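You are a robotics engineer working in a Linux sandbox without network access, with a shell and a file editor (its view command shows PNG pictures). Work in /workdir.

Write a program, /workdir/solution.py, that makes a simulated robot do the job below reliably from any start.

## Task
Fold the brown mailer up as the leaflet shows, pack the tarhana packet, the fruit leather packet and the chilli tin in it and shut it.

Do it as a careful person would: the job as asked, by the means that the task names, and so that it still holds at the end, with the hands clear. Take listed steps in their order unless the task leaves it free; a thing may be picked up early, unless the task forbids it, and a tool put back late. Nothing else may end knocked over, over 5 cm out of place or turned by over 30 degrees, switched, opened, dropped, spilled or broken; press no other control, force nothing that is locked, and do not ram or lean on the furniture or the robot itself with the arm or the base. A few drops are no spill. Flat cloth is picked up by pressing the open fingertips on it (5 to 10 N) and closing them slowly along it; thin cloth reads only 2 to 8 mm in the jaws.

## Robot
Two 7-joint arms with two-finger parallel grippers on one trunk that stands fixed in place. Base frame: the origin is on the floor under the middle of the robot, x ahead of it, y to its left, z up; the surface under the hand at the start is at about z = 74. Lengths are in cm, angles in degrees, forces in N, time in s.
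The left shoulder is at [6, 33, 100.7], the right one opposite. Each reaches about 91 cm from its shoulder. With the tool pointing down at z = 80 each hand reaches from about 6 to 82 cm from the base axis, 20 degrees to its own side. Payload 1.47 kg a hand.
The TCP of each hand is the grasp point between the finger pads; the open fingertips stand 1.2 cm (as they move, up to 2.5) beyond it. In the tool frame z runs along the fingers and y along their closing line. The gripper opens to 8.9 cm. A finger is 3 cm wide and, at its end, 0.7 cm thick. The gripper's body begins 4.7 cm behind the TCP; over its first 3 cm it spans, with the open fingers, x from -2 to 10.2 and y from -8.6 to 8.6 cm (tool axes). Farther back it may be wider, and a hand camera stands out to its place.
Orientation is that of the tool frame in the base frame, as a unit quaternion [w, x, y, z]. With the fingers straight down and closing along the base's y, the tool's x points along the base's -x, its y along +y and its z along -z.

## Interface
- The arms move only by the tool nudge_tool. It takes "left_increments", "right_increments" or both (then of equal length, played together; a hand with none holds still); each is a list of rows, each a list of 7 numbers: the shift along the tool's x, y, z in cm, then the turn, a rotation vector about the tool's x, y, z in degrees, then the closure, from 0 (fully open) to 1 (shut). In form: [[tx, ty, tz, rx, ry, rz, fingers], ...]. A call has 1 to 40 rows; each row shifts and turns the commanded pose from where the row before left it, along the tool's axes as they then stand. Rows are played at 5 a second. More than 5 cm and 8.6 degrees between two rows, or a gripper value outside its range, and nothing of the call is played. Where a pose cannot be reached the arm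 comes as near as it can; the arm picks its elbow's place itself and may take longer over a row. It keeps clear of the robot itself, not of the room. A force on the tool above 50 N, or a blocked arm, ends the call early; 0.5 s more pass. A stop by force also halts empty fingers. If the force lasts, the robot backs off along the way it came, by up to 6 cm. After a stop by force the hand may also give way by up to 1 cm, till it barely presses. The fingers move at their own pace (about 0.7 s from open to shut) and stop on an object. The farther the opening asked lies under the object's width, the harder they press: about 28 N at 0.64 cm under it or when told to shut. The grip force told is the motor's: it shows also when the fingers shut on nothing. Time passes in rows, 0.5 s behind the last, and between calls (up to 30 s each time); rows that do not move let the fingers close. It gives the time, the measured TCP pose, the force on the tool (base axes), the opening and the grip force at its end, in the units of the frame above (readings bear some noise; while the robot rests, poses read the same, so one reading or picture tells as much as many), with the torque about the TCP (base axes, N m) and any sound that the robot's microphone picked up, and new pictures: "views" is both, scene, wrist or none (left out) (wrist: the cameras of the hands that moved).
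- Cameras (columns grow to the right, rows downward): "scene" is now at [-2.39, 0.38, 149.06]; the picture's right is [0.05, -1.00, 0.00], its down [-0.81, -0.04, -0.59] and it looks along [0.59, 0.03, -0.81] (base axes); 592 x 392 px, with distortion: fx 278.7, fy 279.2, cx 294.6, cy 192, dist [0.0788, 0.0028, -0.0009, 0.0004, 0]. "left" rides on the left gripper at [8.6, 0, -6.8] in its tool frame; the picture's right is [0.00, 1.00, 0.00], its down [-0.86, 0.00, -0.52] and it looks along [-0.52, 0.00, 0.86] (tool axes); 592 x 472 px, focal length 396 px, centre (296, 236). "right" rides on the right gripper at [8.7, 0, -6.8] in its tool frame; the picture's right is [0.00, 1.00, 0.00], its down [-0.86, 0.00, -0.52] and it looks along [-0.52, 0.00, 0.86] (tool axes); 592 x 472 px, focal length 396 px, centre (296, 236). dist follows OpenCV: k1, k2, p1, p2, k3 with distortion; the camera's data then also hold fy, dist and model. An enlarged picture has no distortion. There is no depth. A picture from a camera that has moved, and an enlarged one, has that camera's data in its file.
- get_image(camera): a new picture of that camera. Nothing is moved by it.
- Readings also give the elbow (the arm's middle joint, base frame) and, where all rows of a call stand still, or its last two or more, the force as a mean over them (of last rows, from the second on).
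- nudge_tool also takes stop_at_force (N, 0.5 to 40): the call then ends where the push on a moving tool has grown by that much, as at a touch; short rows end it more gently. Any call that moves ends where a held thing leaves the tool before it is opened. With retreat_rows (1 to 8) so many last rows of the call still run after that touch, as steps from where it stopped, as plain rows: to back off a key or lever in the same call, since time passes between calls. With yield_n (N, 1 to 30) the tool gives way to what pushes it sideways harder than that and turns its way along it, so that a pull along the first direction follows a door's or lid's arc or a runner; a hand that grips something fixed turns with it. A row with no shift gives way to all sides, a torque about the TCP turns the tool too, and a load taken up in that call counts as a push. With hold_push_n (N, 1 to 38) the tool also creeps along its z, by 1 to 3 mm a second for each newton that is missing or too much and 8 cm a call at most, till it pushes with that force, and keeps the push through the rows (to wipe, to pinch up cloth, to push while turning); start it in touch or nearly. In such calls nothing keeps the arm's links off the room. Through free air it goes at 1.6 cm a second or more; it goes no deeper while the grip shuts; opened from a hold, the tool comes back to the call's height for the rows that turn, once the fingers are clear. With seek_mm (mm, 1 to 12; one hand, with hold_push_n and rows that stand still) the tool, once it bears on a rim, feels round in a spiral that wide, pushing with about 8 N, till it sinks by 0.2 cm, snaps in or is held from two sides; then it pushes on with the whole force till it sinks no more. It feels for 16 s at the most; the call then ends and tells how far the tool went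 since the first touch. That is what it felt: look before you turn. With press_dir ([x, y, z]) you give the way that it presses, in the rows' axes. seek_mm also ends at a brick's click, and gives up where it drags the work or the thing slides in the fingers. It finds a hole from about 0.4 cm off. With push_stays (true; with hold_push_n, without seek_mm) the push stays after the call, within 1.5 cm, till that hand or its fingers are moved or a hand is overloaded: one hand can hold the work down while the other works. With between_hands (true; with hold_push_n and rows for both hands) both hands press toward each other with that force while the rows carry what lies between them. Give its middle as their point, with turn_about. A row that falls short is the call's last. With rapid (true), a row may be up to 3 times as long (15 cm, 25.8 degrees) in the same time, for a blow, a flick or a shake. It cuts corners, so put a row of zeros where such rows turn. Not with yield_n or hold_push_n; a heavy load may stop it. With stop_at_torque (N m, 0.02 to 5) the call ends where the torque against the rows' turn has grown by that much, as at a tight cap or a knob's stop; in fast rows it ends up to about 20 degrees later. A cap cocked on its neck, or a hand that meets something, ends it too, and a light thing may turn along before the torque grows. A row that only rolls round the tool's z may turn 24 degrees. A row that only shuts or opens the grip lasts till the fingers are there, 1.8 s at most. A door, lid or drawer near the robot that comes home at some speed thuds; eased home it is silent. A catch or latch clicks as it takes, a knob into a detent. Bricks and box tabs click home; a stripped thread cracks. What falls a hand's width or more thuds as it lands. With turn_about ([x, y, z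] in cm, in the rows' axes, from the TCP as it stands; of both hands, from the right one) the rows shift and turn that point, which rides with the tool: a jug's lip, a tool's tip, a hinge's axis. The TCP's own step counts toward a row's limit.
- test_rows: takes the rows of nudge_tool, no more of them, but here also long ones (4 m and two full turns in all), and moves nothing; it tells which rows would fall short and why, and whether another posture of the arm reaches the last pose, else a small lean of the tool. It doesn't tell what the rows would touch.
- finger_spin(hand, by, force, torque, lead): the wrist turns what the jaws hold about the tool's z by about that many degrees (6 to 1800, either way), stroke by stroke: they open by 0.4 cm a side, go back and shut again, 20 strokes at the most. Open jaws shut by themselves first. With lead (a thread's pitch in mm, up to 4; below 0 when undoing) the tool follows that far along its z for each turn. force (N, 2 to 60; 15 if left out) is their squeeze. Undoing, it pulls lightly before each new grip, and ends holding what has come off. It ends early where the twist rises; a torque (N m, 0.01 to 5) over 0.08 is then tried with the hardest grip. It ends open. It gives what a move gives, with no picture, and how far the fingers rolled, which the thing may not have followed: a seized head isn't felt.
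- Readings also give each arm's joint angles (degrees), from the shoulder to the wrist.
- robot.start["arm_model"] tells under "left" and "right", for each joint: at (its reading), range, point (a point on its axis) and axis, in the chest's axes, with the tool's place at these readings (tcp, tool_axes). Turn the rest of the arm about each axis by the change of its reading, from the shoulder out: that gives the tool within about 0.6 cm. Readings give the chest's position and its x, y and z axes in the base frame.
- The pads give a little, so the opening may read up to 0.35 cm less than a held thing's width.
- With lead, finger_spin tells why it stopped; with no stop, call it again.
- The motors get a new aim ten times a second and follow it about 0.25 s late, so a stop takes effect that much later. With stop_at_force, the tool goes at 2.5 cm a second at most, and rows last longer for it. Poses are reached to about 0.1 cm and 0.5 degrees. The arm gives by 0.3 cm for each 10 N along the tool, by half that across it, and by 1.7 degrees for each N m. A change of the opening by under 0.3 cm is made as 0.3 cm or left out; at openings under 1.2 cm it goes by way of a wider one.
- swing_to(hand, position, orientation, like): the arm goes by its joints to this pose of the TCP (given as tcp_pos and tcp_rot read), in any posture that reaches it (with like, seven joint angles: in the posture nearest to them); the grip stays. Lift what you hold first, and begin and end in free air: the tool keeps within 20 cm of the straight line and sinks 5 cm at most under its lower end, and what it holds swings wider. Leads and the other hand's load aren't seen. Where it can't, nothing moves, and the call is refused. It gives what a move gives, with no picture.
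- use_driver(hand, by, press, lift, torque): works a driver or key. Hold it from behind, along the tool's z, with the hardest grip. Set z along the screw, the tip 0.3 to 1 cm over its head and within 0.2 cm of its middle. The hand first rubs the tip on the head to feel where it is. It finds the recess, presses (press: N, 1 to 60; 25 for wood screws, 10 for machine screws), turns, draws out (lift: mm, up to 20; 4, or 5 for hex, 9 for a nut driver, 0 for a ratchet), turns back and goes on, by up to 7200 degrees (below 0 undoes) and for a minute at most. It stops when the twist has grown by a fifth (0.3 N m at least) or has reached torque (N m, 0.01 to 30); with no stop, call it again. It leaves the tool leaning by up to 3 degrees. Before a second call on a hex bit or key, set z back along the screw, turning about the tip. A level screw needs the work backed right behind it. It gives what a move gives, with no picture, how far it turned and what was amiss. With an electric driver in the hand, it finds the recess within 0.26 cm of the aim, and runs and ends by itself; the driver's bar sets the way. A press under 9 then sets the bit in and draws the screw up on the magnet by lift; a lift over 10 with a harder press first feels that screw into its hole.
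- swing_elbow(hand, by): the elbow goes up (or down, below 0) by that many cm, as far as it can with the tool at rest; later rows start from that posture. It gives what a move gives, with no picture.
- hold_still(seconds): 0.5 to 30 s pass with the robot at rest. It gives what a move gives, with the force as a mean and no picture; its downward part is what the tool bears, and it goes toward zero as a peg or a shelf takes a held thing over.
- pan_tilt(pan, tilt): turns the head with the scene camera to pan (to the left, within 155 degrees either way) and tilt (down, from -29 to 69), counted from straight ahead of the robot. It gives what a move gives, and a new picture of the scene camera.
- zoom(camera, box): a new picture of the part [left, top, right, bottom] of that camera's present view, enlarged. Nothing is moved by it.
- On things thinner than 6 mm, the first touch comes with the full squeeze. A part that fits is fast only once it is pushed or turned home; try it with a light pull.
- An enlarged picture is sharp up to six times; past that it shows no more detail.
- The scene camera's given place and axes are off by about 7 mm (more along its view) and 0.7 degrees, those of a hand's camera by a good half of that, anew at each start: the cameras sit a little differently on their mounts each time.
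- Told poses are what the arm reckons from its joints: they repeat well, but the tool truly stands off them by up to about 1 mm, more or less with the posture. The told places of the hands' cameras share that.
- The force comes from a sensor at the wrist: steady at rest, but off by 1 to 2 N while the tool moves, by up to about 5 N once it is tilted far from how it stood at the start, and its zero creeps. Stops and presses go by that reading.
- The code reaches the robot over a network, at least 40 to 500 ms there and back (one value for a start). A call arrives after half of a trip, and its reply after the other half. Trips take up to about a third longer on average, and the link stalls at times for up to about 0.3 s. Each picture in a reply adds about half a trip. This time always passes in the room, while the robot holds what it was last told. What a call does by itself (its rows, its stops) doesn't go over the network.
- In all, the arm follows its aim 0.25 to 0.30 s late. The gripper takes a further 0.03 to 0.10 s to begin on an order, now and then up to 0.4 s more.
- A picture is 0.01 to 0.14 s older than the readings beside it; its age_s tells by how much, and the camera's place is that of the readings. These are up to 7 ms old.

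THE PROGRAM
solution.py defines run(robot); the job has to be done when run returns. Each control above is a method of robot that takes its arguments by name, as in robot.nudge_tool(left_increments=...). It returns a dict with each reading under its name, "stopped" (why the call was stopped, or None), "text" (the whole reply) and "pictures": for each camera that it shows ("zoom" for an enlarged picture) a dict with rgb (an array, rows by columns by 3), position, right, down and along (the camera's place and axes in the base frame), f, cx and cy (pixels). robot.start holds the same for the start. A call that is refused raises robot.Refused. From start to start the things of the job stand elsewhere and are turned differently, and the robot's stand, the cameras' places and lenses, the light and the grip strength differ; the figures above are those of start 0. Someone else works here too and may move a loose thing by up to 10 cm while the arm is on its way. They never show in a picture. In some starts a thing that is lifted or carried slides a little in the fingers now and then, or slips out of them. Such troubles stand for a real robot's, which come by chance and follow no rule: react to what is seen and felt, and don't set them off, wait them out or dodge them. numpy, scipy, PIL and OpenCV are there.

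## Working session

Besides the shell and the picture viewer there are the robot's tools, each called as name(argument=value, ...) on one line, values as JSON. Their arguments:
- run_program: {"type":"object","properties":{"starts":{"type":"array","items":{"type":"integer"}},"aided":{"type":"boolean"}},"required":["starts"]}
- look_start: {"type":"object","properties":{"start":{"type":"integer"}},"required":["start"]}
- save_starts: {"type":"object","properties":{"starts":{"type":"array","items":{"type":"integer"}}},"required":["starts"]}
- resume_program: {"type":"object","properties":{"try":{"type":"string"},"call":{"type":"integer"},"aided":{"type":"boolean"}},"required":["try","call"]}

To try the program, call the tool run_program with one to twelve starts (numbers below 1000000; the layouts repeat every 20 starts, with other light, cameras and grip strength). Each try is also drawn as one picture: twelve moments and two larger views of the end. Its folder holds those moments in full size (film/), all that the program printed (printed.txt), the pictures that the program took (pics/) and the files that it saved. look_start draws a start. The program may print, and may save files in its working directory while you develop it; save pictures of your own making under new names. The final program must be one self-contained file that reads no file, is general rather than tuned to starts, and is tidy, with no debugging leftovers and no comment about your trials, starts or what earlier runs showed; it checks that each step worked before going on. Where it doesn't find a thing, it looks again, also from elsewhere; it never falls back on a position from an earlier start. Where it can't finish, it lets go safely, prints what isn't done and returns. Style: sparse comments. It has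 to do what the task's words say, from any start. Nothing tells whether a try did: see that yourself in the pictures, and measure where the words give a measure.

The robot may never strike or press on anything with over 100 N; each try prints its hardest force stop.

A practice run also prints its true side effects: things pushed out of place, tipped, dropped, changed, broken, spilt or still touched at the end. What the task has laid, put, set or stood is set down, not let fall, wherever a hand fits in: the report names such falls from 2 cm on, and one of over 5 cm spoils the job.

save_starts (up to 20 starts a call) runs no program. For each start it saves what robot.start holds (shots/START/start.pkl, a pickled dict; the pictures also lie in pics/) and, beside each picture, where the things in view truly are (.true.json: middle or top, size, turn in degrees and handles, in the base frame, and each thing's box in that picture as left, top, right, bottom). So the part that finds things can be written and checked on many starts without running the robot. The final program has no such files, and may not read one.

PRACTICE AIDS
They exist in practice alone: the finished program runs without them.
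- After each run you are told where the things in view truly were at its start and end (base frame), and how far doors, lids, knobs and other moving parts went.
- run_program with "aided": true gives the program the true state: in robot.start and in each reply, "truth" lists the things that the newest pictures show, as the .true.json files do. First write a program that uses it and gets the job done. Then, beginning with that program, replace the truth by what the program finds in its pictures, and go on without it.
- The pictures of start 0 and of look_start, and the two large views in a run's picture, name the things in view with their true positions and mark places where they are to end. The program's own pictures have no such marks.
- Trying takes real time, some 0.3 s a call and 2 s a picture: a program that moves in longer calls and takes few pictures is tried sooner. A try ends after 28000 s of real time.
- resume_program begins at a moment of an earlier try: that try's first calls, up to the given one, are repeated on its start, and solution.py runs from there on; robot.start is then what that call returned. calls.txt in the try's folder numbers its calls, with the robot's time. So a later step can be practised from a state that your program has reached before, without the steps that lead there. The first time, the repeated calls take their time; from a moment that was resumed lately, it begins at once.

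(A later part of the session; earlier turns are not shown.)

```bash
cd /workdir && cat dev/lg.py | head -30; grep -n "stage" runs/071_start350/log.txt | head -30; awk '/^\[?2[6-9][0-9] |^\[?3[0-3][0-9] /' runs/071_start350/log.txt | cut -c1-260 | head -100
```

```text
"""lg.py RUN START STAGE [maxlines] : compact log of one stage"""
import sys,re,glob
run,start,stage=sys.argv[1:4]; n=int(sys.argv[4]) if len(sys.argv)>4 else 60; skip=int(sys.argv[5]) if len(sys.argv)>5 else 0
L=open(glob.glob('/workdir/runs/%s_start%s/log.txt'%(run,start))[0]).read().split('\n')
ends=[i for i,l in enumerate(L) if '] ==' in l]
for a,b in zip([-1]+ends,ends):
    if ('== '+stage) in L[b]:
        out=[]
        for l in L[a+1:b+1]:
            if re.search(r'/(ready|retire|rise)\S* [lr] e',l) and 'OFF' not in l: continue
            l=re.sub(r'\[ *-?\d+( +-?\d+){6}\]','',l); l=re.sub(r' +',' ',l); l=re.sub(r' \d+s\]',']',l)
            out.append(l[:170])
        print('\n'.join(out[skip:skip+n]))
[260 485s]     fold_ears/pinch_front l e [-0.1 -0.1  0. ] F [-0.7 -0.1  0.4] o 0.27 24.7 [ 17   8  19 143  13  24 114] 
[261 486s]     fold_ears/pinch_front l e [-0.1 -0.   0. ] F [-0.7 -0.1  0.4] o 0.27 25.8 [ 17   8  19 143  13  24 114] 
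[262 487s]     fold_ears/ready/ready r e [-0.  0.  0.] F [ 0.4  0.  -0.1] o 0.0 22.5 [  5 -20   2 133  12  66  93] 
[264 491s]     fold_ears/ready/ready r e [-0.   0.  -0.1] F [0.4 0.1 0.1] o 0.0 21.9 [-12   2   1 153  64  63 118] 
[265 492s]     fold_ears r e [ 0.1  0.  -0. ] F [ 0.1 -0.2  0.4] o 0.0 22.7 [ -4  12   8 152  82  54 110] 
[266 498s]     fold_ears r e [ 0.1  0.  -0. ] F [ 1.  -0.1 -0.2] o 0.0 22.7 [  1  20  13 139  86  49 116] 
[268 505s]     fold_ears r e [ 0.1  0.  -0.1] F [ 0.1 -0.3  0.3] o 0.0 23.4 [ -3  21   9 137  79  53 117] 
[269 506s]     fold_ears r e [-0.   0.1 -0. ] F [0.3 0.  0.2] o 0.0 22.4 [ -8  17   3 138  68  60 118] 
[270 509s]     fold_ears r e [0.  0.1 0. ] F [ 0.4 -0.4  0.5] o 0.0 22.9 [  1  40   8 107  70  54 132] 
[271 517s]     fold_ears r e [-0.   0.1 -0. ] F [-0.3 -0.5  1. ] o 0.0 22.8 [  1  27  11 127  79  50 123] 
[273 524s]     fold_ears r e [ 0.   0.1 -0. ] F [0.4 0.  0.1] o 0.0 23.3 [ -3  24   8 131  76  54 120] 
[274 525s]     fold_ears r e [ 0.   0.1 -0. ] F [0.1 0.  0.4] o 0.0 23.0 [ -8  21   3 132  67  61 122] 
[275 527s]     fold_ears/unpinch l e [-0.1  0.   0. ] F [-0.4 -0.1  0.3] o 3.0 0.1 [ 17  -4  20 142  16  36 114] 
[276 529s]     fold_ears/retire r e [-0.  0. -0.] F [-0.1  0.5  0.1] o 0.0 22.9 [-13 -12  -3 136  52  82 144] 
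[277 531s]     fold_ears/retire l e [-0.1  0.1 -0. ] F [-0.5 -0.4 -0.1] o 3.0 0.1 [  6 -21   2 133  12  66  93] 
[278 532s]     side_view/ready/ready r e [ 0.   0.1 -0. ] F [ 0.   0.  -0.1] o 8.88 0.1 [-13 -11  -3 135  52  82 144] 
[280 537s]     side_view/ready/ready r e [-0.1 -0.  -0. ] F [0. 0. 0.] o 8.88 0.1 [  5  -8   2 128  24  60  -4] 
[283 538s] locate pose [ 45.8  -0.2 -90.6] (B84 lid0) F=81 lfe=88 lbe=88 rfe=88 rbe=88
[283 538s] == fold_ears right True pose [ 45.8  -0.2 -90.6] (B84 lid0) F=81 lfe=88 lbe=88 rfe=88 rbe=88
[284 538s] locate pose [ 45.8  -0.2 -90.6] (B84 lid0) F=81 lfe=88 lbe=88 rfe=88 rbe=88
[285 540s]     pinch_front/ready/ready l e [0. 0. 0.] F [-0.6 -0.2  0.3] o 3.99 0.1 [  6 -21   2 133  12  66  93] 
[287 544s]     pinch_front/ready/ready l e [-0.   0.1 -0. ] F [-0.5  0.   0.5] o 3.99 0.1 [ 16  -3  21 143  15  34 114] 
[289 545s]     fold_side/pinch_front l e [-0.   0.1 -0. ] F [-0.6 -0.3  0.6] o 3.99 0.1 [ 16   6  21 144  13  24 115] 
[290 547s]     fold_side/pinch_front l e [-0.1  0.1  0. ] F [-0.9  0.8  4.5] o 0.27 25.2 [ 16   8  21 143  12  24 114] 
[291 548s]     fold_side/pinch_front l e [-0.   0.1  0. ] F [-1.8 -0.3  3.5] o 0.27 25.3 [ 16   8  20 143  12  24 115] 
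[292 549s]     crease_side/ready/ready r e [ 0. -0.  0.] F [ 0.2 -0.2 -0.5] o 4.47 0.1 [  3 -20   0 134  22  67  -6] 
[294 554s]     crease_side/ready/ready r e [ 0.1 -0.  -0.1] F [ 0.5 -0.1  0. ] o 4.47 0.1 [-10   3   0 141  54  60 132] 
[295 555s]     fold_side/crease_side l e [-0.   0.  -0.1] F [-0.1 -0.4  0.5] o 0.27 25.6 [ 15   2  21 142  14  30 114] 
[296 558s]     fold_side/crease_side r e [ 0.1 -0.  -0. ] F [0.2 0.2 0.1] o 4.47 0.0 [ -5  15   6 141  68  48 123] 
[297 559s]     fold_side/crease_side l e [0. 0. 0.] F [-1.   0.1  3.8] o 0.27 25.2 [ 16   8  20 143  14  23 114] 
[298 568s]     fold_side/crease_side r e [ 0.2 -0.1  0.2] F [ 0.5 -2.3  4.9] o 4.53 0.0 [  8  10  17 138  75  39 140] 
[299 569s]     fold_side/crease_side r e [ 0.2 -0.1  0.2] F [ 0.4 -2.2  4.6] o 4.53 0.1 [  8  10  17 138  76  39 140] 
[300 573s]     fold_side/crease_side r e [ 0.1 -0.1  0. ] F [0.5 0.1 0.1] o 4.47 0.1 [  0   2   9 143  65  50 138] 
[301 574s]     fold_side/crease_side r e [ 0.1 -0.1 -0. ] F [ 0.2  0.  -0.1] o 4.47 0.1 [ -4  -4   5 142  57  58 142] 
[302 575s]     roll_in/ready/ready r e [-0.  -0.1  0. ] F [0.2 0.1 0.4] o 6.24 0.1 [-10 -16  -1 136  46  76 151] 
[304 584s]     roll_in/ready/ready r e [-0.1 -0.   0. ] F [ 0.2 -0.1  0. ] o 6.24 0.1 [  13  -10    0  141   16   46 -168] 
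[305 585s]     fold_side/roll_in r e [ 0.  -0.1  0.1] F [ 0.3  0.2 -0.1] o 6.24 0.0 [  15   -1    1  144   20   33 -171] 
[306 591s]     fold_side/roll_in r e [ 0.  -0.   0.1] F [-0.2  0.3  1.5] o 6.24 0.9 [  22    9    8  137   18   27 -156] 
[307 594s] STOP fold_side/roll_in stopped in row 15 (right hand): the held thing left the tool; the commanded pose is now the measured one
[307 594s]     fold_side/roll_in r e [ 0.1 -0.1  0.1] F [0.2 0.4 0.1] o 3.0 0.6 [  28   18    4  130   -3   32 -146] 
[308 595s]     fold_side/roll_in l e [-0.  0. -0.] F [-0.8  0.8  1.3] o 0.27 25.3 [ 16   8  20 143  13  23 114] 
[308 595s]     fold_side/roll_in r e [ 0.1 -0.   0.1] F [ 0.7 -1.2  2.4] o 3.03 1.5 [  28   18    4  130   -3   32 -145] 
[309 598s]     fold_side/squeeze r e [ 0.1 -0.1  0.2] F [ 0.3 -3.2  5.4] o 0.93 10.4 [  27   17    4  131   -3   32 -147] 
[310 600s]     fold_side/squeeze r e [0.  0.  0.1] F [ 0.3  0.2 -0.1] o 2.97 0.2 [  26    8    5  129   -1   43 -147] 
[311 602s]     fold_side/seat r e [-0.  0. -0.] F [ 0.7 -0.2  0.7] o 0.0 23.1 [  26    9    6  131   -2   40 -147] 
[312 604s]     fold_side/seat r e [0.  0.4 1.4] F [-0.1 -0.4  2.6] o 0.0 22.9 [  26   10    6  131   -1   39 -147] 
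[313 605s]     fold_side/seat r e [ 0.  -0.1 -0.1] F [ 0.2  0.2 -0.4] o 0.0 22.3 [  26    6    6  130   -1   44 -147] 
[314 606s]     fold_side/straddle r e [ 0.1 -0.  -0.1] F [ 0.5 -0.1  0.2] o 3.0 0.0 [  26    8    6  133   -2   40 -146] 
[315 608s]     fold_side/straddle r e [ 0.1 -0.   3. ] F [ 0.1 -0.5  1.1] o 3.0 0.7 [  26    9    7  133   -2   38 -146] 
[315 608s] FAILED fold_side right Stuck('the fingers do not go over the right wall') straddle:1294
[316 609s]     let_go r e [ 0. -0.  0.] F [0.3 0.  0.4] o 5.01 0.4 [  26    9    7  133   -2   38 -146] 
[317 614s]     let_go r e [ 0.  -0.1 -0. ] F [ 0.3 -0.2 -0.1] o 5.01 0.0 [  25   -1    7  128    0   53 -148] 
[318 614s]     let_go/rise r e [ 0.  -0.1 -0.1] F [ 0.2 -0.4  0.1] o 5.01 0.0 [  25   -5    7  121    1   64 -148] 
[319 617s]     let_go l e [-0.  -0.1 -0.1] F [-0.7 -0.6  0. ] o 2.28 0.0 [ 16   7  20 143  13  24 114] 
[320 621s]     let_go l e [-0.  -0.1 -0.1] F [-0.7 -0.1  0.3] o 2.28 0.0 [ 15  -7  19 141  16  40 112] 
[321 622s]     let_go/rise l e [-0.1 -0.1 -0. ] F [-0.8 -0.2  0.2] o 2.28 0.0 [ 14 -16  18 132  15  57 114] 
[322 624s]     let_go/retire l e [-0.  -0.1 -0.1] F [-0.6 -0.7  0. ] o 2.28 0.1 [  5 -21   3 133  12  66  93] 
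[323 625s]     let_go/retire r e [-0.  -0.1 -0.1] F [ 0.3  0.3 -0.4] o 5.01 0.1 [  18  -18   -4  130   -1   68 -166] 
[324 626s]     side_view/ready/ready r e [-0.  -0.1 -0.1] F [0.3 0.  0. ] o 8.88 0.1 [  18  -18   -4  130   -1   68 -165] 
[326 632s]     side_view/ready/ready r e [-0. -0. -0.] F [0.3 0.  0.1] o 8.88 0.1 [  2  -8   5 127  24  60  -4] 
[329 633s] locate pose [ 46.   -0.4 -90. ] (B84 lid0) F=81 lfe=88 lbe=88 rfe=88 rbe=88 ro=48 rt=55 ri=46
[330 634s]     pinch_front/ready/ready l e [ 0.   0.1 -0.1] F [-0.6 -0.3  0.4] o 3.99 0.0 [  5 -20   3 133  12  65  93] 
[332 637s]     pinch_front/ready/ready l e [-0.2 -0.1 -0. ] F [-0.8  0.3  0.2] o 3.99 0.1 [ 18  -2  19 142  15  34 115] 
[334 638s]     fold_side/pinch_front l e [-0.1 -0.1 -0. ] F [-0.5 -0.2  0.5] o 3.99 0.2 [ 18   7  19 143  13  24 115] 
[335 640s]     fold_side/pinch_front l e [-0.1 -0.   0. ] F [-0.8 -0.8  1.1] o 0.27 25.1 [ 18   8  19 142  12  24 115] 
[336 641s]     fold_side/pinch_front l e [-0.1 -0.  -0. ] F [-0.1 -0.3  0.5] o 0.27 25.1 [ 18   8  19 143  13  24 114] 
[337 642s]     roll_in/ready/ready r e [-0.1 -0.   0.1] F [ 0.2 -0.1 -0.2] o 8.49 0.1 [  0 -20   2 134  22  67  -7] 
[337 642s] FAILED fold_side right Stuck('the right hand cannot reach the work') roll_in:1267/ready:642/ready:571
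[338 644s]     let_go l e [ 0. -0. -0.] F [-0.5 -0.5  0.4] o 2.28 0.1 [ 18   7  19 143  13  24 114] 
[339 648s]     let_go l e [-0.  0. -0.] F [-0.6 -0.4  0.2] o 2.28 0.1 [ 16  -7  18 141  16  40 112] 
```

```bash
cd /workdir && cat src/a_geo.py src/d_bench.py
```

```text
"""Folds the roll-end mailer, packs it and shuts it."""
import re
from functools import partial

import cv2
import numpy as np
from scipy.optimize import least_squares
from scipy.spatial.transform import Rotation

TABLE = 74.0
CARD = 0.3
SIDE = {'left': -1, 'right': 1}
OTHER = {'left': 'right', 'right': 'left'}
X, Y, UP = np.eye(3)


class Stuck(Exception):
    pass


def vec(*values):
    return np.array(values, float)


def unit(v):
    return np.asarray(v, float) / np.linalg.norm(v)


def wrap(angle, period=360):
    return (angle + period / 2) % period - period / 2


def bearing(v):
    return np.degrees(np.arctan2(v[1], v[0]))


def rot(axis, angle):
    return cv2.Rodrigues(unit(axis) * np.radians(angle))[0]


def turn_between(R, S):
    return np.degrees(Rotation.from_matrix(R.T @ S).as_rotvec())


def orient(z, x):
    z = unit(z)
    x = unit(x - z * (x @ z))
    return np.column_stack([x, np.cross(z, x), z])


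def lean(angle, way, camera):
    """Fingers down, their tips leading by `angle` along the level direction `way`."""
    a = np.radians(angle)
    return orient(np.sin(a) * unit(way) - np.cos(a) * UP, camera)


def placed(pose):
    return rot(UP, pose[2]), vec(pose[0], pose[1], TABLE)


# The mailer's own frame: u to its right, v toward the lid, w up; a pose is (x, y, direction of u).
def whole(half):
    return half + [(-u, v) for u, v in half[::-1]]


def blank_panels():
    """name: (parent, middle of the hinge, way out from it, length, half width, outline)"""
    ear = [(9, 6.35), (14.75, 6.35), (14.75, 9.95), (12.3, 11.25), (9, 11.5)]
    panels = {
        'base': (None, (0, 0), (0, 1), 6.15, 9.32, whole([(9.32, -6.15), (9.32, 6.15)])),
        'front': ('base', (0, -6.15), (0, -1), 5.47, 9.0, whole([(0, -10.5), (1.1, -11.62), (9, -11.62), (9, -6.15)])),
        'back': ('base', (0, 6.15), (0, 1), 5.47, 9.0, whole([(9, 6.15), (9, 11.64)])),
        'lid': ('back', (0, 11.64), (0, 1), 11.97, 8.19, whole([(8.19, 11.64), (8.19, 23.61)])),
        'flap': ('lid', (0, 23.61), (0, 1), 4.8, 8.0,
                 whole([(7.7, 23.61), (7.7, 26.45), (7.43, 27.45), (6.7, 28.18), (5.7, 28.45)])),
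    }
    sided = {
        'front ear': ('front', (9, -8.95), 5.7, 2.6, [(u, -v) for u, v in ear]),
        'back ear': ('back', (9, 8.95), 5.7, 2.6, ear),
        'outer': ('base', (9.32, 0), 5.51, 6.1, [(9.32, -6.2), (14.83, -6.2), (14.83, 6.2), (9.32, 6.2)]),
        'top': ('outer', (14.83, 0), .69, 6.0, [(14.83, -6), (15.52, -6), (15.52, 6), (14.83, 6)]),
        'inner': ('top', (15.52, 0), 5.43, 5.85,
                  [(15.52, -6), (20.95, -5.7), (20.95, -4.35), (21.2, -4.3), (21.2, -2), (20.95, -1.95),
                   (20.95, 1.95), (21.2, 2), (21.2, 4.3), (20.95, 4.35), (20.95, 5.7), (15.52, 6)]),
        'wing': ('lid', (8.19, 17.6), 4.6, 5.7,
                 [(8.19, 11.7), (10, 12.7), (11, 14), (12.85, 16.9), (12.85, 21.5), (8.19, 23.1)]),
    }
    for hand, s in SIDE.items():
        for name, (parent, (u, v), length, half, outline) in sided.items():
            parent = hand + ' ' + parent if parent in sided else parent
            panels[hand + ' ' + name] = (parent, (s * u, v), (s, 0), length, half, [(s * a, b) for a, b in outline])
    return panels


PANELS = blank_panels()


def folded(angles):
    """Rotation and shift that take each panel from the flat blank to its folded place."""
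    moves = {None: (np.eye(3), np.zeros(3))}
    for name, (parent, at, way, *_) in PANELS.items():
        R, t = moves[parent]
        if angles.get(name):
            p = vec(*at, CARD / 2)
            S = rot((way[1], -way[0], 0), angles[name])
            R, t = R @ S, R @ (p - S @ p) + t
        moves[name] = R, t
    return moves


def panel(name, angles):
    """Middle of the hinge, way out from it, way along it, normal of the inner face."""
    R, t = folded(angles)[name]
    at, way = PANELS[name][1:3]
    return R @ vec(*at, CARD / 2) + t, R @ vec(*way, 0), R @ vec(abs(way[1]), abs(way[0]), 0), R @ UP


def rim(outline, spacing=.5):
    """Points round a flat outline, with their outward normals."""
    a = np.array(outline, float)
    b = np.roll(a, -1, 0)
    sign = np.sign((a[:, 0] * b[:, 1] - a[:, 1] * b[:, 0]).sum())
    points, normals = [], []
    for p, q in zip(a, b):
        n = int(np.linalg.norm(q - p) / spacing)
        for f in (np.arange(n) + .5) / max(n, 1):
            points.append([*(p + f * (q - p)), 0])
            normals.append(sign * unit([q[1] - p[1], p[0] - q[0], 0]))
    return np.array(points), np.array(normals)


def finger_points(gap):
    """Points on both fingers, from the middle of their tips, in tool axes."""
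    points = []
    for h in np.r_[0, .09, np.arange(.3, 6.5, .1)]:
        x, y = np.interp(h, [0, .09, .3], [1.25, 1.46, 1.55]), np.interp(h, [0, .9, 6.5], [.45, 1.3, 4.4])
        section = [(a, b) for a in np.linspace(-x, x, 9) for b in (0, y)]
        section += [(a, b) for a in (-x, x) for b in np.linspace(0, y, 5)[1:-1]]
        points += [(a, s * (gap / 2 + b), -h) for a, b in section for s in (-1, 1)]
    return np.array(points)


def bear(name, angles, R, out, along=0., gap=0., key=(0, 0, 0), clear=0., finger=0, length=None):
    """Where the tips' middle goes for the fingers to touch a panel's outer face, with the tool point `key`
    lying `out` from the hinge and `along` it. `finger` (+1, -1) counts only that one."""
    hinge, e, side, normal = panel(name, angles)
    points = finger_points(gap)
    points = (points[points[:, 1] * finger >= 0] - key) @ R.T
    over = (out + points @ e < (length or PANELS[name][3])) & (abs(along + points @ side) < PANELS[name][4])
    depth = (points[over] @ normal).max() + CARD / 2 + clear
    return hinge + out * e + along * side - depth * normal - R @ key


class Bench:
    """What is known of the table, the mailer and the items, and the ways to look again."""

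    def __init__(self, robot):
        self.robot, self.arms = robot, Arms(robot)
        self.mounts = {camera: np.zeros(6) for camera in ('scene', 'left', 'right')}
        self.pose, self.angles, self.items = None, dict.fromkeys(PANELS, 0.), {}
        self.scene = self.edge = self.room = self.load = self.fallen = None
        self.failures, self.calibrated = 0, False

    def at(self, *point):
        M, c = placed(self.pose)
        return c + M @ vec(*point)

    def way(self, *by):
        return rot(UP, self.pose[2]) @ vec(*by)

    def tip(self, point, R, gap=0., key=(0, 0, 0)):
        """Way point for the tips' middle (plus `key`, in tool axes), given in the mailer's frame."""
        S = rot(UP, self.pose[2]) @ R
        return self.at(*point) - S @ (UP * tip_depth(gap) + key), S, gap

    def post(self, hand):
        return vec(np.clip(self.pose[0] - 3, 40, 52), self.pose[1] - 24 * SIDE[hand], TABLE + 26)

    def ready(self, hand, point):
        self.arms.ready(hand, point, self.post(hand))

    def retire(self, *hands):
        for hand in hands:
            here, post = self.arms.aim[hand][0], self.post(hand)
            self.arms.move(hand, (.6 * vec(*here[:2], max(here[2], post[2] - 6)) + .4 * post, None, None),
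                           (post, None, None), step=4.5)

    def hold(self, hand, point, depth):
        """Presses the work down. A later swing or force stop of either hand takes the push away."""
        if not self.arms.touch(hand, point):
            raise Stuck('found nothing to hold down')
        self.arms.shift(hand, -depth * UP, 2)

    def let_go(self):
        """Puts back what is carried, loosens the fingers and draws both hands back the way they point."""
        arms = self.arms
        arms.sync()
        if self.load:
            self.put_back(*self.load)
        for hand in sorted(SIDE, key=lambda hand: -arms.opening(hand)):
            p, R = arms.aim[hand]
            if p[2] < TABLE + 21:
                gap = min(arms.opening(hand) + 2, WIDE) if arms.opening(hand) > .15 else 0
                arms.move(hand, (p - .3 * R[:, 2], R, gap), *wait(3))
                arms.move(hand, (p - 8 * R[:, 2] + UP, R, gap), step=.5, stop_at_force=15)
            arms.rise(hand, 24)
        if self.pose is not None:
            self.retire(*SIDE)

    def stand_aside(self):
        for hand, s in SIDE.items():
            self.arms.rise(hand, 26)
            self.arms.swing(hand, vec(28, -52 * s, TABLE + 28), lean(0, X, X))

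    def view(self, camera):
        view = View(self.robot.get_image(camera=camera)['pictures'][camera], camera, self.mounts)
        if camera == 'scene':
            self.scene = view
        return view

    def close_up(self, points):
        pixels = self.scene.pixel(points)
        middle, (height, width) = (pixels.min(0) + pixels.max(0)) / 2, self.scene.size
        half = vec(width, height) / 2 * np.clip(((np.ptp(pixels, axis=0) + 16) / (width, height)).max(), .17, 1)
        middle = np.clip(middle, half, vec(width, height) - half)
        box = [int(c) for c in (*(middle - half), *(middle + half))]
        return View(self.robot.zoom(camera='scene', box=box)['pictures']['zoom'], 'scene', self.mounts)

    def glances(self):
        """Views of the whole table: first as the head stands, then with it turned, then from the hands."""
        yield self.view('scene')
        self.stand_aside()
        for pan in (0, 25, -25, 0):
            self.robot.pan_tilt(pan=pan, tilt=52)
            yield self.view('scene')
        for hand, s in SIDE.items():
            for y in (45, 20):
                self.arms.swing(hand, vec(45, -y * s, TABLE + 32), lean(10, X, -X + .5 * s * Y))
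                yield self.view(hand)
            self.stand_aside()

    def side_view(self, hand):
        s = SIDE[hand]
        self.ready(hand, self.tip((20 * s, 2, 22), lean(20, -s * X, Y), WIDE))
        self.arms.rest(.5)
        return self.view(hand)

    def locate(self, *options, free=(), side=None):
        """Finds the mailer, tells which of the options (sets of fold angles) it shows and measures the free ones."""
        options = [{**self.angles, **option} for option in options or [{}]]
        beside = [self.side_view(side)] if side else []
        pose, angles, glances = self.pose, options[0], self.glances()
        while True:
            if pose is not None:
                view = self.close_up(np.vstack([face for option in options for face in Mailer(option).faces(pose)]))
                angles = judge([view] + beside, pose, options)
                state, share = fit(Mailer(angles, free), [*pose, *(angles[name] for name in free)], [view],
                                   [2, 2, 5] + [15] * len(free), (2.5, 1.2, .6, .35), not self.calibrated)
                if share > .6:
                    break
            view = next(glances, None)
            if view is None:
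                raise Stuck('cannot find the mailer')
            pose = search(view, Mailer(angles), vec(55, 0, 0) if pose is None else pose, range(-180, 180, 5))
            pose = search(view, Mailer(angles), pose, range(-4, 5, 2))
        self.pose = state[:3]
        self.angles = {**judge([view] + beside, self.pose, options), **dict(zip(free, state[3:]))}

    def confirm(self):
        """Makes sure that no bare table shows where the mailer should be."""
        view = self.view('scene')
        inside = cv2.erode(view.cover(Mailer(self.angles).faces(self.pose)), np.ones((5, 5))) > 0
        if view.table[inside].mean() > .025:
            raise Stuck('the mailer is no longer where it was')

    def calibrate(self):
        """Fits the flat blank in the head's view and in two of each hand, which tells how the cameras sit."""
        body, middle = Mailer(), self.at(0, 5.5, 0)
        views = [self.close_up(np.vstack(body.faces(self.pose)))]
        for hand, s in SIDE.items():
            for camera, off in ((-X + .3 * s * Y, vec(-12, -5 * s, 0)), (-s * Y, vec(-2, -15 * s, 0))):
                p = middle + off - shoulder(hand)
                p = shoulder(hand) + p * min(1, 62 / np.linalg.norm(p)) + 24 * UP
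                self.arms.swing(hand, p, lean(0, X, camera))
                self.arms.rest(.5)
                views.append(self.view(hand))
            self.arms.swing(hand, vec(28, -52 * s, TABLE + 28), lean(0, X, X))
        pose, share = fit(body, self.pose, views, [5, 5, 10], (4, 2, 1, .5, .3), calibrate=True)
        if share < .5:
            raise Stuck('the cameras do not agree on the blank')
        self.pose, self.calibrated = pose, True

    def on_table(self):
        return (MAP[..., 0] > self.edge) & (MAP[..., 0] < self.edge + 60) & (abs(MAP[..., 1]) < 70)

    def seek(self, item):
        for view in self.glances():
            state = find_item(view, item, (55, 0), self.on_table())
            if state is not None:
                self.items[item] = state
                return
        raise Stuck('cannot find the ' + item.name)

    def survey(self):
        self.stand_aside()
        self.robot.pan_tilt(pan=0, tilt=52)
        self.locate()
        self.calibrate()
        view = self.view('scene')
        top = view.plan(view.table) > .5
        self.edge = MAP[np.argmax(top[:, abs(MAP[0, :, 1]) < 50].mean(1) > .3), 0, 0] + 1
        for item in ITEMS:
            self.seek(item)
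        loose = view.cover(Mailer().faces(self.pose) + [f for item in ITEMS for f in item.faces(self.items[item])])
        free = (top | (view.plan(cv2.dilate(loose, np.ones((7, 7)))) > .5) | (MAP[..., 0] < self.edge + 2))
        free = cv2.morphologyEx(free.astype(np.uint8), cv2.MORPH_CLOSE, np.ones((7, 7)))
        self.room = cv2.distanceTransform(free, cv2.DIST_L2, 5) * CELL

    # Picking up and setting down

    def grasps(self, item, hand, leans):
        """Tool axes that take the item across its width, the most upright and easiest first."""
        x, y, yaw = self.items[item]
        reach = vec(x, y, TABLE) - shoulder(hand)
        if item.round:
            yaw = bearing(reach)
        options = []
        for turn in (0, 180):
            upright = lean(0, X, rot(UP, yaw + turn) @ X)
            for pitch, tilt in leans:
                R = upright @ rot(Y, pitch) @ rot(X, tilt)
                if R[:, 2] @ reach > -1e-6:
                    options.append((pitch + 2.5 * abs(tilt) + abs(wrap(yaw + turn - bearing(reach))) / 200, R))
        return [R for _, R in sorted(options, key=lambda option: option[0])]

    def pick(self, item, tips, leans=((0, 0),)):
        """Takes the item with the fingertips `tips` above the table, looking again on the way; gives the hand."""
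        arms, margin = self.arms, 2.4
        for _ in range(8):
            state = self.items[item]
            hand = 'left' if state[1] > 0 else 'right'
            for R in self.grasps(item, hand, leans):
                lowest = tips + 1.3 * abs(R[2, 0]) + item.width / 2 * abs(R[2, 1])
                p = vec(*state[:2], TABLE + lowest) - R[:, 2] * tip_depth(item.width)
                hover = p - 9 * R[:, 2]
                if all(arms.posture(hand, q, R) is not None for q in (p + R[:, 2], hover)):
                    break
            else:
                return None
            if np.linalg.norm(arms.aim[hand][0] - hover) > 14 or R[:, 0] @ arms.aim[hand][1][:, 0] < .5:
                arms.rise(hand, 22)
                via = hover + 12 * UP - 8 * unit(hover - shoulder(hand))
                arms.swing(hand, via, R, arms.posture(hand, via, R, [arms.posture(hand, p, R)[6]]))
            arms.move(hand, (hover, R, WIDE), *wait(1), step=4.5)
            near = np.linalg.norm(MAP[..., :2] - state[:2], axis=2) < 18
            seen = find_item(self.view(hand), item, state, near)
            if seen is None:
                self.seek(item)
                continue
            self.items[item] = seen
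            turn = 0 if item.round else wrap(seen[2] - state[2], 180)
            if np.linalg.norm(seen[:2] - state[:2]) > 1.5 or abs(turn) > 12:
                continue
            T = rot(UP, turn)
            p, R = vec(*seen[:2], 0) + T @ (p - vec(*state[:2], 0)), T @ R
            size, margin = self.grasp(hand, item, p, R, margin), 3.6 - margin
            if size == item.width:
                return hand
            if size:
                self.tip_over()
            arms.move(hand, *grip(item.width + 1.2, 3), (hover, None, None))
        raise Stuck('cannot get hold of the ' + item.name)

    def grasp(self, hand, item, p, R, margin):
        """Shuts on the item's width, or on its height if it stands on edge; gives that size, else None."""
        arms = self.arms
        arms.move(hand, (p - 4.5 * R[:, 2], R, item.width + margin))
        if not arms.move(hand, (p, R, None), step=.5, stop_at_force=5):
            for size in (item.width, item.height):
                if not self.holds(hand):
                    arms.move(hand, *grip(size + .5, 1), *grip(size - (.5 if item.round else .25), 3))
                if self.holds(hand) and abs(arms.opening(hand) - size) < .5:
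                    self.load = hand, item, p, R
                    return size

    def tip_over(self):
        """Lets go of an item that stands on edge and pushes it over with the pad of one finger."""
        hand, item, *_ = self.load
        (p, R), self.load = self.arms.aim[hand], None
        way = unit(R[:, 1] * (1, 1, 0)) * (1 if R[0, 1] > 0 else -1)
        top = vec(*p[:2], TABLE + item.width - 1 + tip_depth(WIDE))
        self.arms.move(hand, *grip(WIDE), (top, R, None), (top + 6.5 * way, R, None), *wait(2),
                       (top + 6.5 * way + 5 * UP, R, None), step=1)

    def holds(self, hand):
        return self.arms.read[hand + '_gripper_force'] > 2

    def check_load(self):
        hand, item, *_ = self.load
        if not self.holds(hand):
            self.fallen = item
            raise Stuck('the %s slipped out of the fingers' % item.name)

    def set_down(self, p, margin):
        """Lowers the held item until it stands, the TCP near p, and lets go."""
        hand, item, *_ = self.load
        self.arms.move(hand, (p - .4 * UP, None, None), step=.4, stop_at_force=3)
        self.arms.move(hand, *grip(item.width + margin, 3))
        self.load = self.fallen = None

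    def put_back(self, hand, item, p, R):
        if self.holds(hand):
            self.arms.rise(hand, p[2] - TABLE + 7.2)
            self.arms.travel(hand, p + 7.2 * UP, R)
            self.set_down(p, 2.4)
        self.load = None
```

View /workdir/runs/071_start350/film.png

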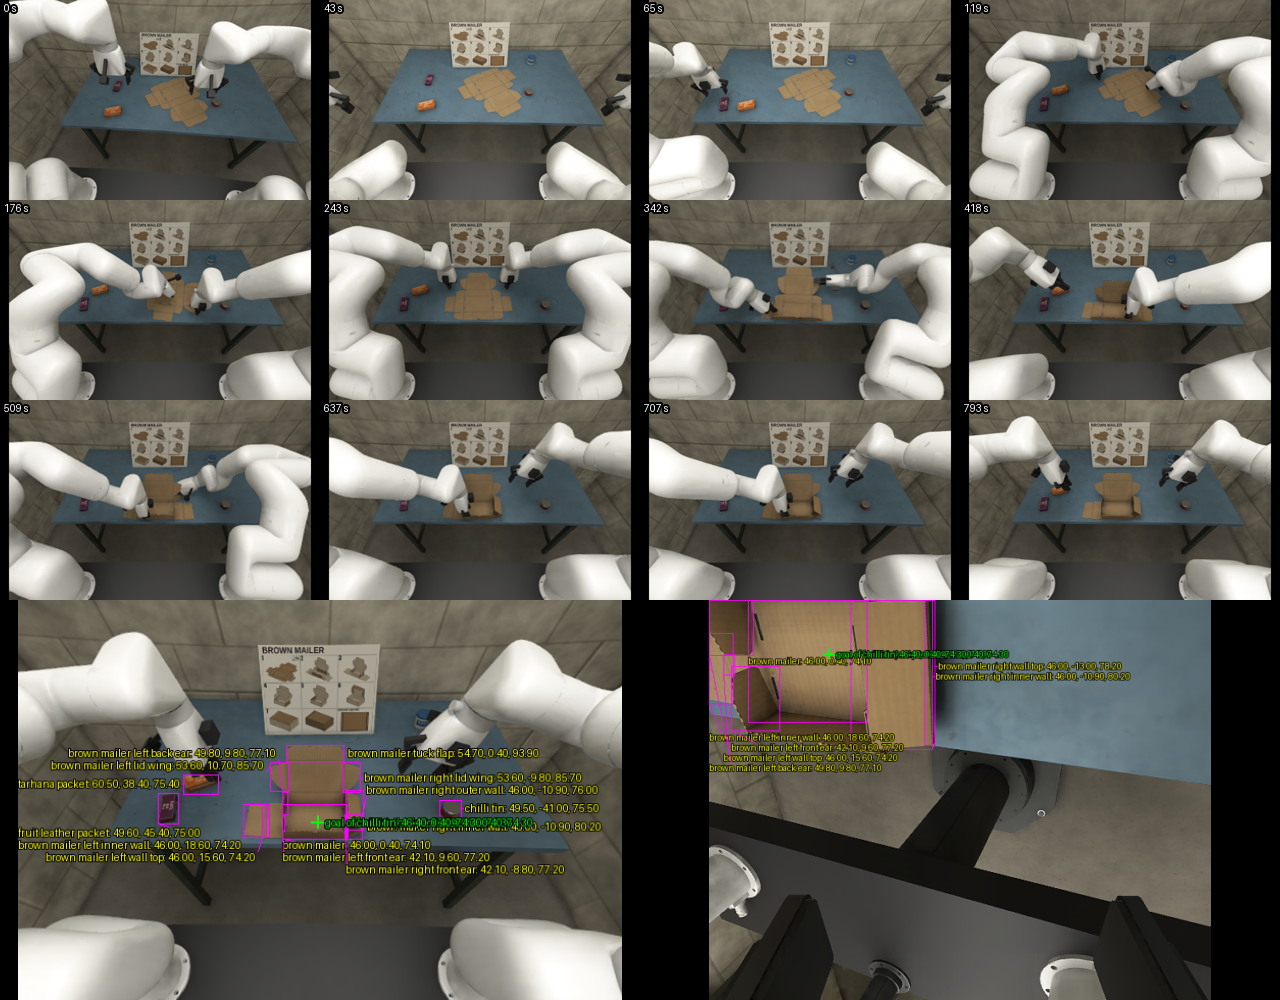

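```bash
cd /workdir && sed -n 305,320p runs/071_start350/calls.txt | cut -c1-420; for s in 340 341 342 343 344 345 346 347 348 349 351; do echo == $s; grep -E "fold_side/(squeeze|seat|straddle)|HEARD|click" runs/071_start$s/log.txt | sed -E 's/\[ *-?[0-9]+( +-?[0-9]+){6}\]//' | cut -c1-130 | awk 'NR<=14' | grep -vE "o (2\.9|3\.0)" ; done
```

```text
305 584.9 s nudge_tool
306 590.6 s nudge_tool
307 594.5 s nudge_tool
308 595.3 s nudge_tool
309 598.3 s nudge_tool
310 600.3 s nudge_tool
311 601.7 s nudge_tool
312 604.1 s nudge_tool
313 605.1 s nudge_tool
314 606.5 s nudge_tool
315 607.9 s nudge_tool
316 609.3 s nudge_tool
317 613.5 s nudge_tool
318 614.4 s nudge_tool
319 616.6 s nudge_tool
320 620.8 s nudge_tool
== 340
[251 515s]     fold_side/squeeze r e [ 0.1 -0.   0.2] F [-1.8 -0.8  7.9] o 0.94 10.2  
[253 518s]     fold_side/seat r e [ 0.1  0.  -0. ] F [ 0.4 -0.1  0. ] o 0.0 22.5  
[254 520s] heard click, click fold_side/seat
[254 520s]     fold_side/seat r e [0.1 0.1 1.3] F [-0.7  0.   2.6] o 0.0 22.5  
[255 522s]     fold_side/seat r e [ 0.  -0.  -0.1] F [ 0.  -0.1 -0.1] o 0.0 22.6  
[284 593s]     fold_side/squeeze l e [0.1 0.1 0.2] F [-1.1  0.3  5.2] o 0.97 11.9  
[286 596s]     fold_side/seat l e [ 0.1 -0.   0.1] F [ 0.   0.2 -0.2] o 0.0 22.7  
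[287 598s] heard click, click fold_side/seat
[287 598s]     fold_side/seat l e [ 0.1 -0.1  1.3] F [-0.1  0.   1.2] o 0.0 22.7  
[288 600s]     fold_side/seat l e [-0.   0.  -0.1] F [-0.2  0.  -0.3] o 0.0 23.0  
== 341
[323 642s]     fold_side/squeeze r e [ 0.1 -0.   0.3] F [-0.1  1.9  6.7] o 0.92 19.9  
[325 647s]     fold_side/seat r e [ 0.  -0.1  0. ] F [-0.1  0.1  0.7] o 0.0 20.8  
[326 650s] heard click, click fold_side/seat
[326 650s]     fold_side/seat r e [ 0.  -0.1  1.4] F [-0.8 -0.3  2.8] o 0.0 20.8  
[327 651s]     fold_side/seat r e [ 0.1 -0.  -0.1] F [-0.1 -0.2  0.3] o 0.0 20.7  
[356 720s]     fold_side/squeeze l e [ 0.1 -0.1  0.2] F [-0.3 -1.6  6. ] o 0.92 19.5  
[358 723s]     fold_side/seat l e [ 0.  -0.1  0.1] F [ 0.3 -0.5  0.5] o 0.0 19.9  
[359 725s] heard click, click fold_side/seat
[359 725s]     fold_side/seat l e [ 0.1 -0.1  1.3] F [-0.2 -0.1  1.9] o 0.0 20.3  
[360 726s]     fold_side/seat l e [-0.   0.1 -0. ] F [ 0.5 -0.5  0. ] o 0.0 20.3  
== 342
[250 523s]     fold_side/squeeze r e [ 0.1 -0.1  0.3] F [ 0.4 -4.   7.7] o 0.96 11.1  
[252 526s]     fold_side/seat r e [0. 0. 0.] F [ 0.4 -0.5  0.6] o 0.0 23.1  
[253 529s] heard click, click fold_side/seat
[253 529s]     fold_side/seat r e [0.  0.1 1.3] F [-0.5 -0.5  2.3] o 0.0 22.5  
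[254 530s]     fold_side/seat r e [-0.  -0.  -0.1] F [ 0.2 -0.5 -0.2] o 0.0 22.2  
[283 600s]     fold_side/squeeze l e [0.2 0.  0.3] F [-0.5  2.1  6.8] o 0.96 13.2  
[285 604s]     fold_side/seat l e [ 0.1 -0.1  0.1] F [ 0.   0.1 -0.3] o 0.0 22.3  
[286 606s] heard click, click fold_side/seat
[286 606s]     fold_side/seat l e [ 0.1 -0.1  1.3] F [-0.6  0.4  2.5] o 0.0 22.2  
[287 607s]     fold_side/seat l e [-0.   0.1 -0.1] F [ 0.5  0.3 -0.4] o 0.0 23.6  
== 343
[222 495s]     fold_side/squeeze r e [0.1 0.  0.2] F [-0.4 -1.1  5.6] o 0.91 8.7  
[224 499s]     fold_side/seat r e [0.  0.1 0. ] F [ 0.   0.2 -0.1] o 0.0 22.6  
[225 502s] heard click, click fold_side/seat
[225 502s]     fold_side/seat r e [0.  0.2 1.3] F [-1.   0.2  1.9] o 0.0 22.6  
[226 503s]     fold_side/seat r e [ 0.  -0.1  0. ] F [-0.3  0.2  0.1] o 0.0 22.6  
[255 574s]     fold_side/squeeze l e [ 0.1 -0.1  0.4] F [-0.1  1.5  7.3] o 1.68 17.6  
[257 581s]     fold_side/squeeze l e [0.1 0.2 0.4] F [0.6 0.5 1.5] o 0.94 10.6  
[259 585s]     fold_side/seat l e [ 0.1 -0.1  0.1] F [ 0.8 -0.1 -0.5] o 0.0 22.9  
[260 588s] heard click, click fold_side/seat
[260 588s]     fold_side/seat l e [ 0.1 -0.2  1.3] F [0.  0.1 2.3] o 0.0 22.8  
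[261 589s]     fold_side/seat l e [ 0.   0.1 -0. ] F [ 0.9 -0.2  0.1] o 0.0 22.6  
== 344
[277 664s]     fold_side/squeeze r e [0.2 0.1 0.2] F [-0.2  2.1  3.4] o 0.92 10.7  
[279 668s]     fold_side/seat r e [0.1 0.1 0. ] F [0.2 0.  0.2] o 0.0 23.0  
[280 671s] heard click, click fold_side/seat
[280 671s]     fold_side/seat r e [0.2 0.2 1.4] F [-0.1 -0.6  2.6] o 0.0 23.0  
[281 672s]     fold_side/seat r e [-0.1 -0.1 -0.1] F [ 0.4  0.  -0.3] o 0.0 22.8  
[311 753s]     fold_side/squeeze l e [ 0.  -0.1  0.3] F [-0.6 -0.8  4.4] o 1.52 16.1  
[313 760s]     fold_side/squeeze l e [0.1 0.  0.2] F [-0.3 -0.6 -0.4] o 0.97 10.3  
[315 764s]     fold_side/seat l e [ 0.1 -0.   0. ] F [-0.4  0.4 -0.1] o 0.0 22.8  
[316 767s] heard click, click fold_side/seat
[316 767s]     fold_side/seat l e [ 0.  -0.1  1.2] F [-0.6  0.6  1.7] o 0.0 22.3  
[317 769s]     fold_side/seat l e [-0.   0.  -0.1] F [-0.5  0.5 -0.2] o 0.0 22.5  
== 345
[289 621s]     fold_side/squeeze r e [0.  0.2 0.4] F [0.4 1.1 5.5] o 1.52 19.1  
[291 629s]     fold_side/squeeze r e [0.  0.  0.3] F [1.  0.7 0.2] o 0.92 17.2  
[293 632s]     fold_side/seat r e [0.  0.1 0.1] F [0.5 0.  0.5] o 0.0 22.5  
[294 635s] heard click, click fold_side/seat
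[294 635s]     fold_side/seat r e [0.  0.2 1.3] F [-0.1 -0.8  2. ] o 0.0 23.1  
[295 636s]     fold_side/seat r e [-0.1 -0.1 -0. ] F [0.1 0.2 0.2] o 0.0 23.3  
[325 712s]     fold_side/squeeze l e [0.1 0.1 0.2] F [-2.5  2.4  7.2] o 0.96 15.2  
[327 716s]     fold_side/seat l e [0. 0. 0.] F [-0.7 -0.4 -0.1] o 0.0 22.9  
[328 718s] heard click, click fold_side/seat
[328 718s]     fold_side/seat l e [ 0.1 -0.1  1.3] F [-1.2 -0.3  1.9] o 0.0 22.0  
[329 719s]     fold_side/seat l e [-0.1  0.1 -0. ] F [-0.4 -0.2  0.1] o 0.0 22.6  
== 346
[240 546s]     fold_side/squeeze r e [0.  0.  0.2] F [-0.9  0.3  6.2] o 0.92 12.0  
[242 550s]     fold_side/seat r e [-0.  0.  0.] F [-0.7  0.   0.5] o 0.0 22.8  
[243 552s] heard click, click fold_side/seat
[243 552s]     fold_side/seat r e [-0.   0.1  1.3] F [-1.7  0.3  2.6] o 0.0 22.7  
[244 554s]     fold_side/seat r e [-0.  -0.  -0.1] F [-0.5 -0.1  0.8] o 0.0 22.6  
[273 631s]     fold_side/squeeze l e [ 0.2 -0.   0.2] F [-1.5  1.6  6.6] o 1.49 17.9  
[275 638s]     fold_side/squeeze l e [0.2 0.2 0.2] F [0.6 2.  0.3] o 0.96 9.0  
[277 642s]     fold_side/seat l e [ 0.1  0.  -0. ] F [-0.1  0.8  0.5] o 0.0 23.0  
[278 645s] heard click, click fold_side/seat
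[278 645s]     fold_side/seat l e [ 0.1 -0.   1.2] F [-0.7  1.2  1.9] o 0.0 22.9  
[279 646s]     fold_side/seat l e [ 0.   0.1 -0. ] F [0.  1.  0.3] o 0.0 23.2  
== 347
[278 572s]     fold_side/squeeze r e [0.  0.1 0.2] F [-1.3  3.1  5.4] o 0.95 9.1  
[280 576s]     fold_side/seat r e [ 0.  -0.1 -0.1] F [0.  0.3 0. ] o 0.0 22.9  
[281 578s] heard click, click fold_side/seat
[281 578s]     fold_side/seat r e [0.1 0.  1.3] F [-0.3  0.3  1.6] o 0.0 22.2  
[282 579s]     fold_side/seat r e [-0.1 -0.1 -0. ] F [-0.1  0.5 -0.2] o 0.0 23.1  
[311 648s]     fold_side/squeeze l e [0.1 0.  0.2] F [-1.4 -0.9  5.9] o 0.95 14.0  
[313 651s]     fold_side/seat l e [ 0.   0.1 -0.1] F [ 0.6 -0.9 -0.4] o 0.0 22.6  
[314 653s] heard click, click fold_side/seat
[314 653s]     fold_side/seat l e [ 0.1 -0.   1.3] F [ 0.2 -0.7  1.2] o 0.0 22.3  
[315 654s]     fold_side/seat l e [-0.1  0.1 -0.1] F [ 0.8 -0.5 -0.8] o 0.0 22.9  
== 348
[282 562s]     fold_side/squeeze r e [ 0.2 -0.1  0.3] F [-1.1 -3.2  5.7] o 0.95 8.3  
[284 566s]     fold_side/seat r e [ 0.  0. -0.] F [-0.5  0.2 -0.5] o 0.0 22.8  
[285 568s] heard click, click fold_side/seat
[285 568s]     fold_side/seat r e [0.  0.1 1.3] F [-0.8 -0.2  1.4] o 0.0 23.1  
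[286 569s]     fold_side/seat r e [-0.1 -0.1 -0.1] F [-0.5  0.  -0.5] o 0.0 22.6  
[315 637s]     fold_side/squeeze l e [0.1 0.  0.2] F [-2.1 -0.8  6. ] o 0.93 8.5  
[317 640s]     fold_side/seat l e [ 0.1 -0.   0. ] F [ 0.  -0.3 -0.3] o 0.0 22.8  
[318 642s] heard click, click fold_side/seat
[318 642s]     fold_side/seat l e [ 0.1 -0.1  1.4] F [-0.2 -0.4  1.1] o 0.0 22.9  
[319 643s]     fold_side/seat l e [ 0.  0. -0.] F [ 0.2  0.1 -0.2] o 0.0 22.6  
== 349
[260 535s]     fold_side/squeeze r e [ 0.2 -0.1  0.3] F [-1.4 -4.5  6.4] o 0.91 19.2  
[262 538s]     fold_side/seat r e [0.1 0.1 0.1] F [-0.6 -0.2  0.2] o 0.0 20.3  
[263 541s] heard click, click fold_side/seat
[263 541s]     fold_side/seat r e [0.1 0.2 1.3] F [-1.4 -0.9  2.3] o 0.0 21.8  
[264 542s]     fold_side/seat r e [-0.  -0.1 -0. ] F [-0.5 -0.2 -0.1] o 0.0 20.6  
[293 611s]     fold_side/squeeze l e [-0.  -0.   0.2] F [ 0.3 -0.9  5.4] o 0.91 20.2  
[295 615s]     fold_side/seat l e [-0.1  0.   0. ] F [ 0.5 -0.3  0. ] o 0.0 20.8  
[296 617s] heard click, click fold_side/seat
[296 617s]     fold_side/seat l e [ 0.  -0.1  1.3] F [-0.5  0.   2.6] o 0.0 20.7  
[297 618s]     fold_side/seat l e [-0.1  0.1 -0.1] F [0.5 0.1 0.2] o 0.0 20.2  
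== 351
[306 673s]     fold_side/squeeze r e [ 0.1 -0.1  0.2] F [-1.1  0.1  5.3] o 0.92 12.4  
[308 677s]     fold_side/seat r e [ 0. -0.  0.] F [ 0.6  0.2 -0.5] o 0.0 23.0  
[309 680s] heard click, click fold_side/seat
[309 680s]     fold_side/seat r e [0.1 0.1 1.3] F [-0.1  0.1  0.7] o 0.0 22.4  
[310 681s]     fold_side/seat r e [-0.  -0.1 -0.1] F [ 0.5  0.1 -0.7] o 0.0 22.9  
[340 757s]     fold_side/squeeze l e [0.1 0.1 0.3] F [-1.2  0.1  6.8] o 1.04 12.8  
[342 764s]     fold_side/squeeze l e [0.1 0.1 0.3] F [ 0.  -1.2  0.8] o 0.97 8.9  
[344 768s]     fold_side/seat l e [ 0. -0.  0.] F [ 0.1 -0.7  0.8] o 0.0 22.7  
[345 771s] heard click, click fold_side/seat
[345 771s]     fold_side/seat l e [ 0.  -0.1  1.3] F [-0.5 -0.4  2.2] o 0.0 23.0  
[346 772s]     fold_side/seat l e [-0.   0.  -0.1] F [ 0.2 -0.7  0.6] o 0.0 22.9  
```

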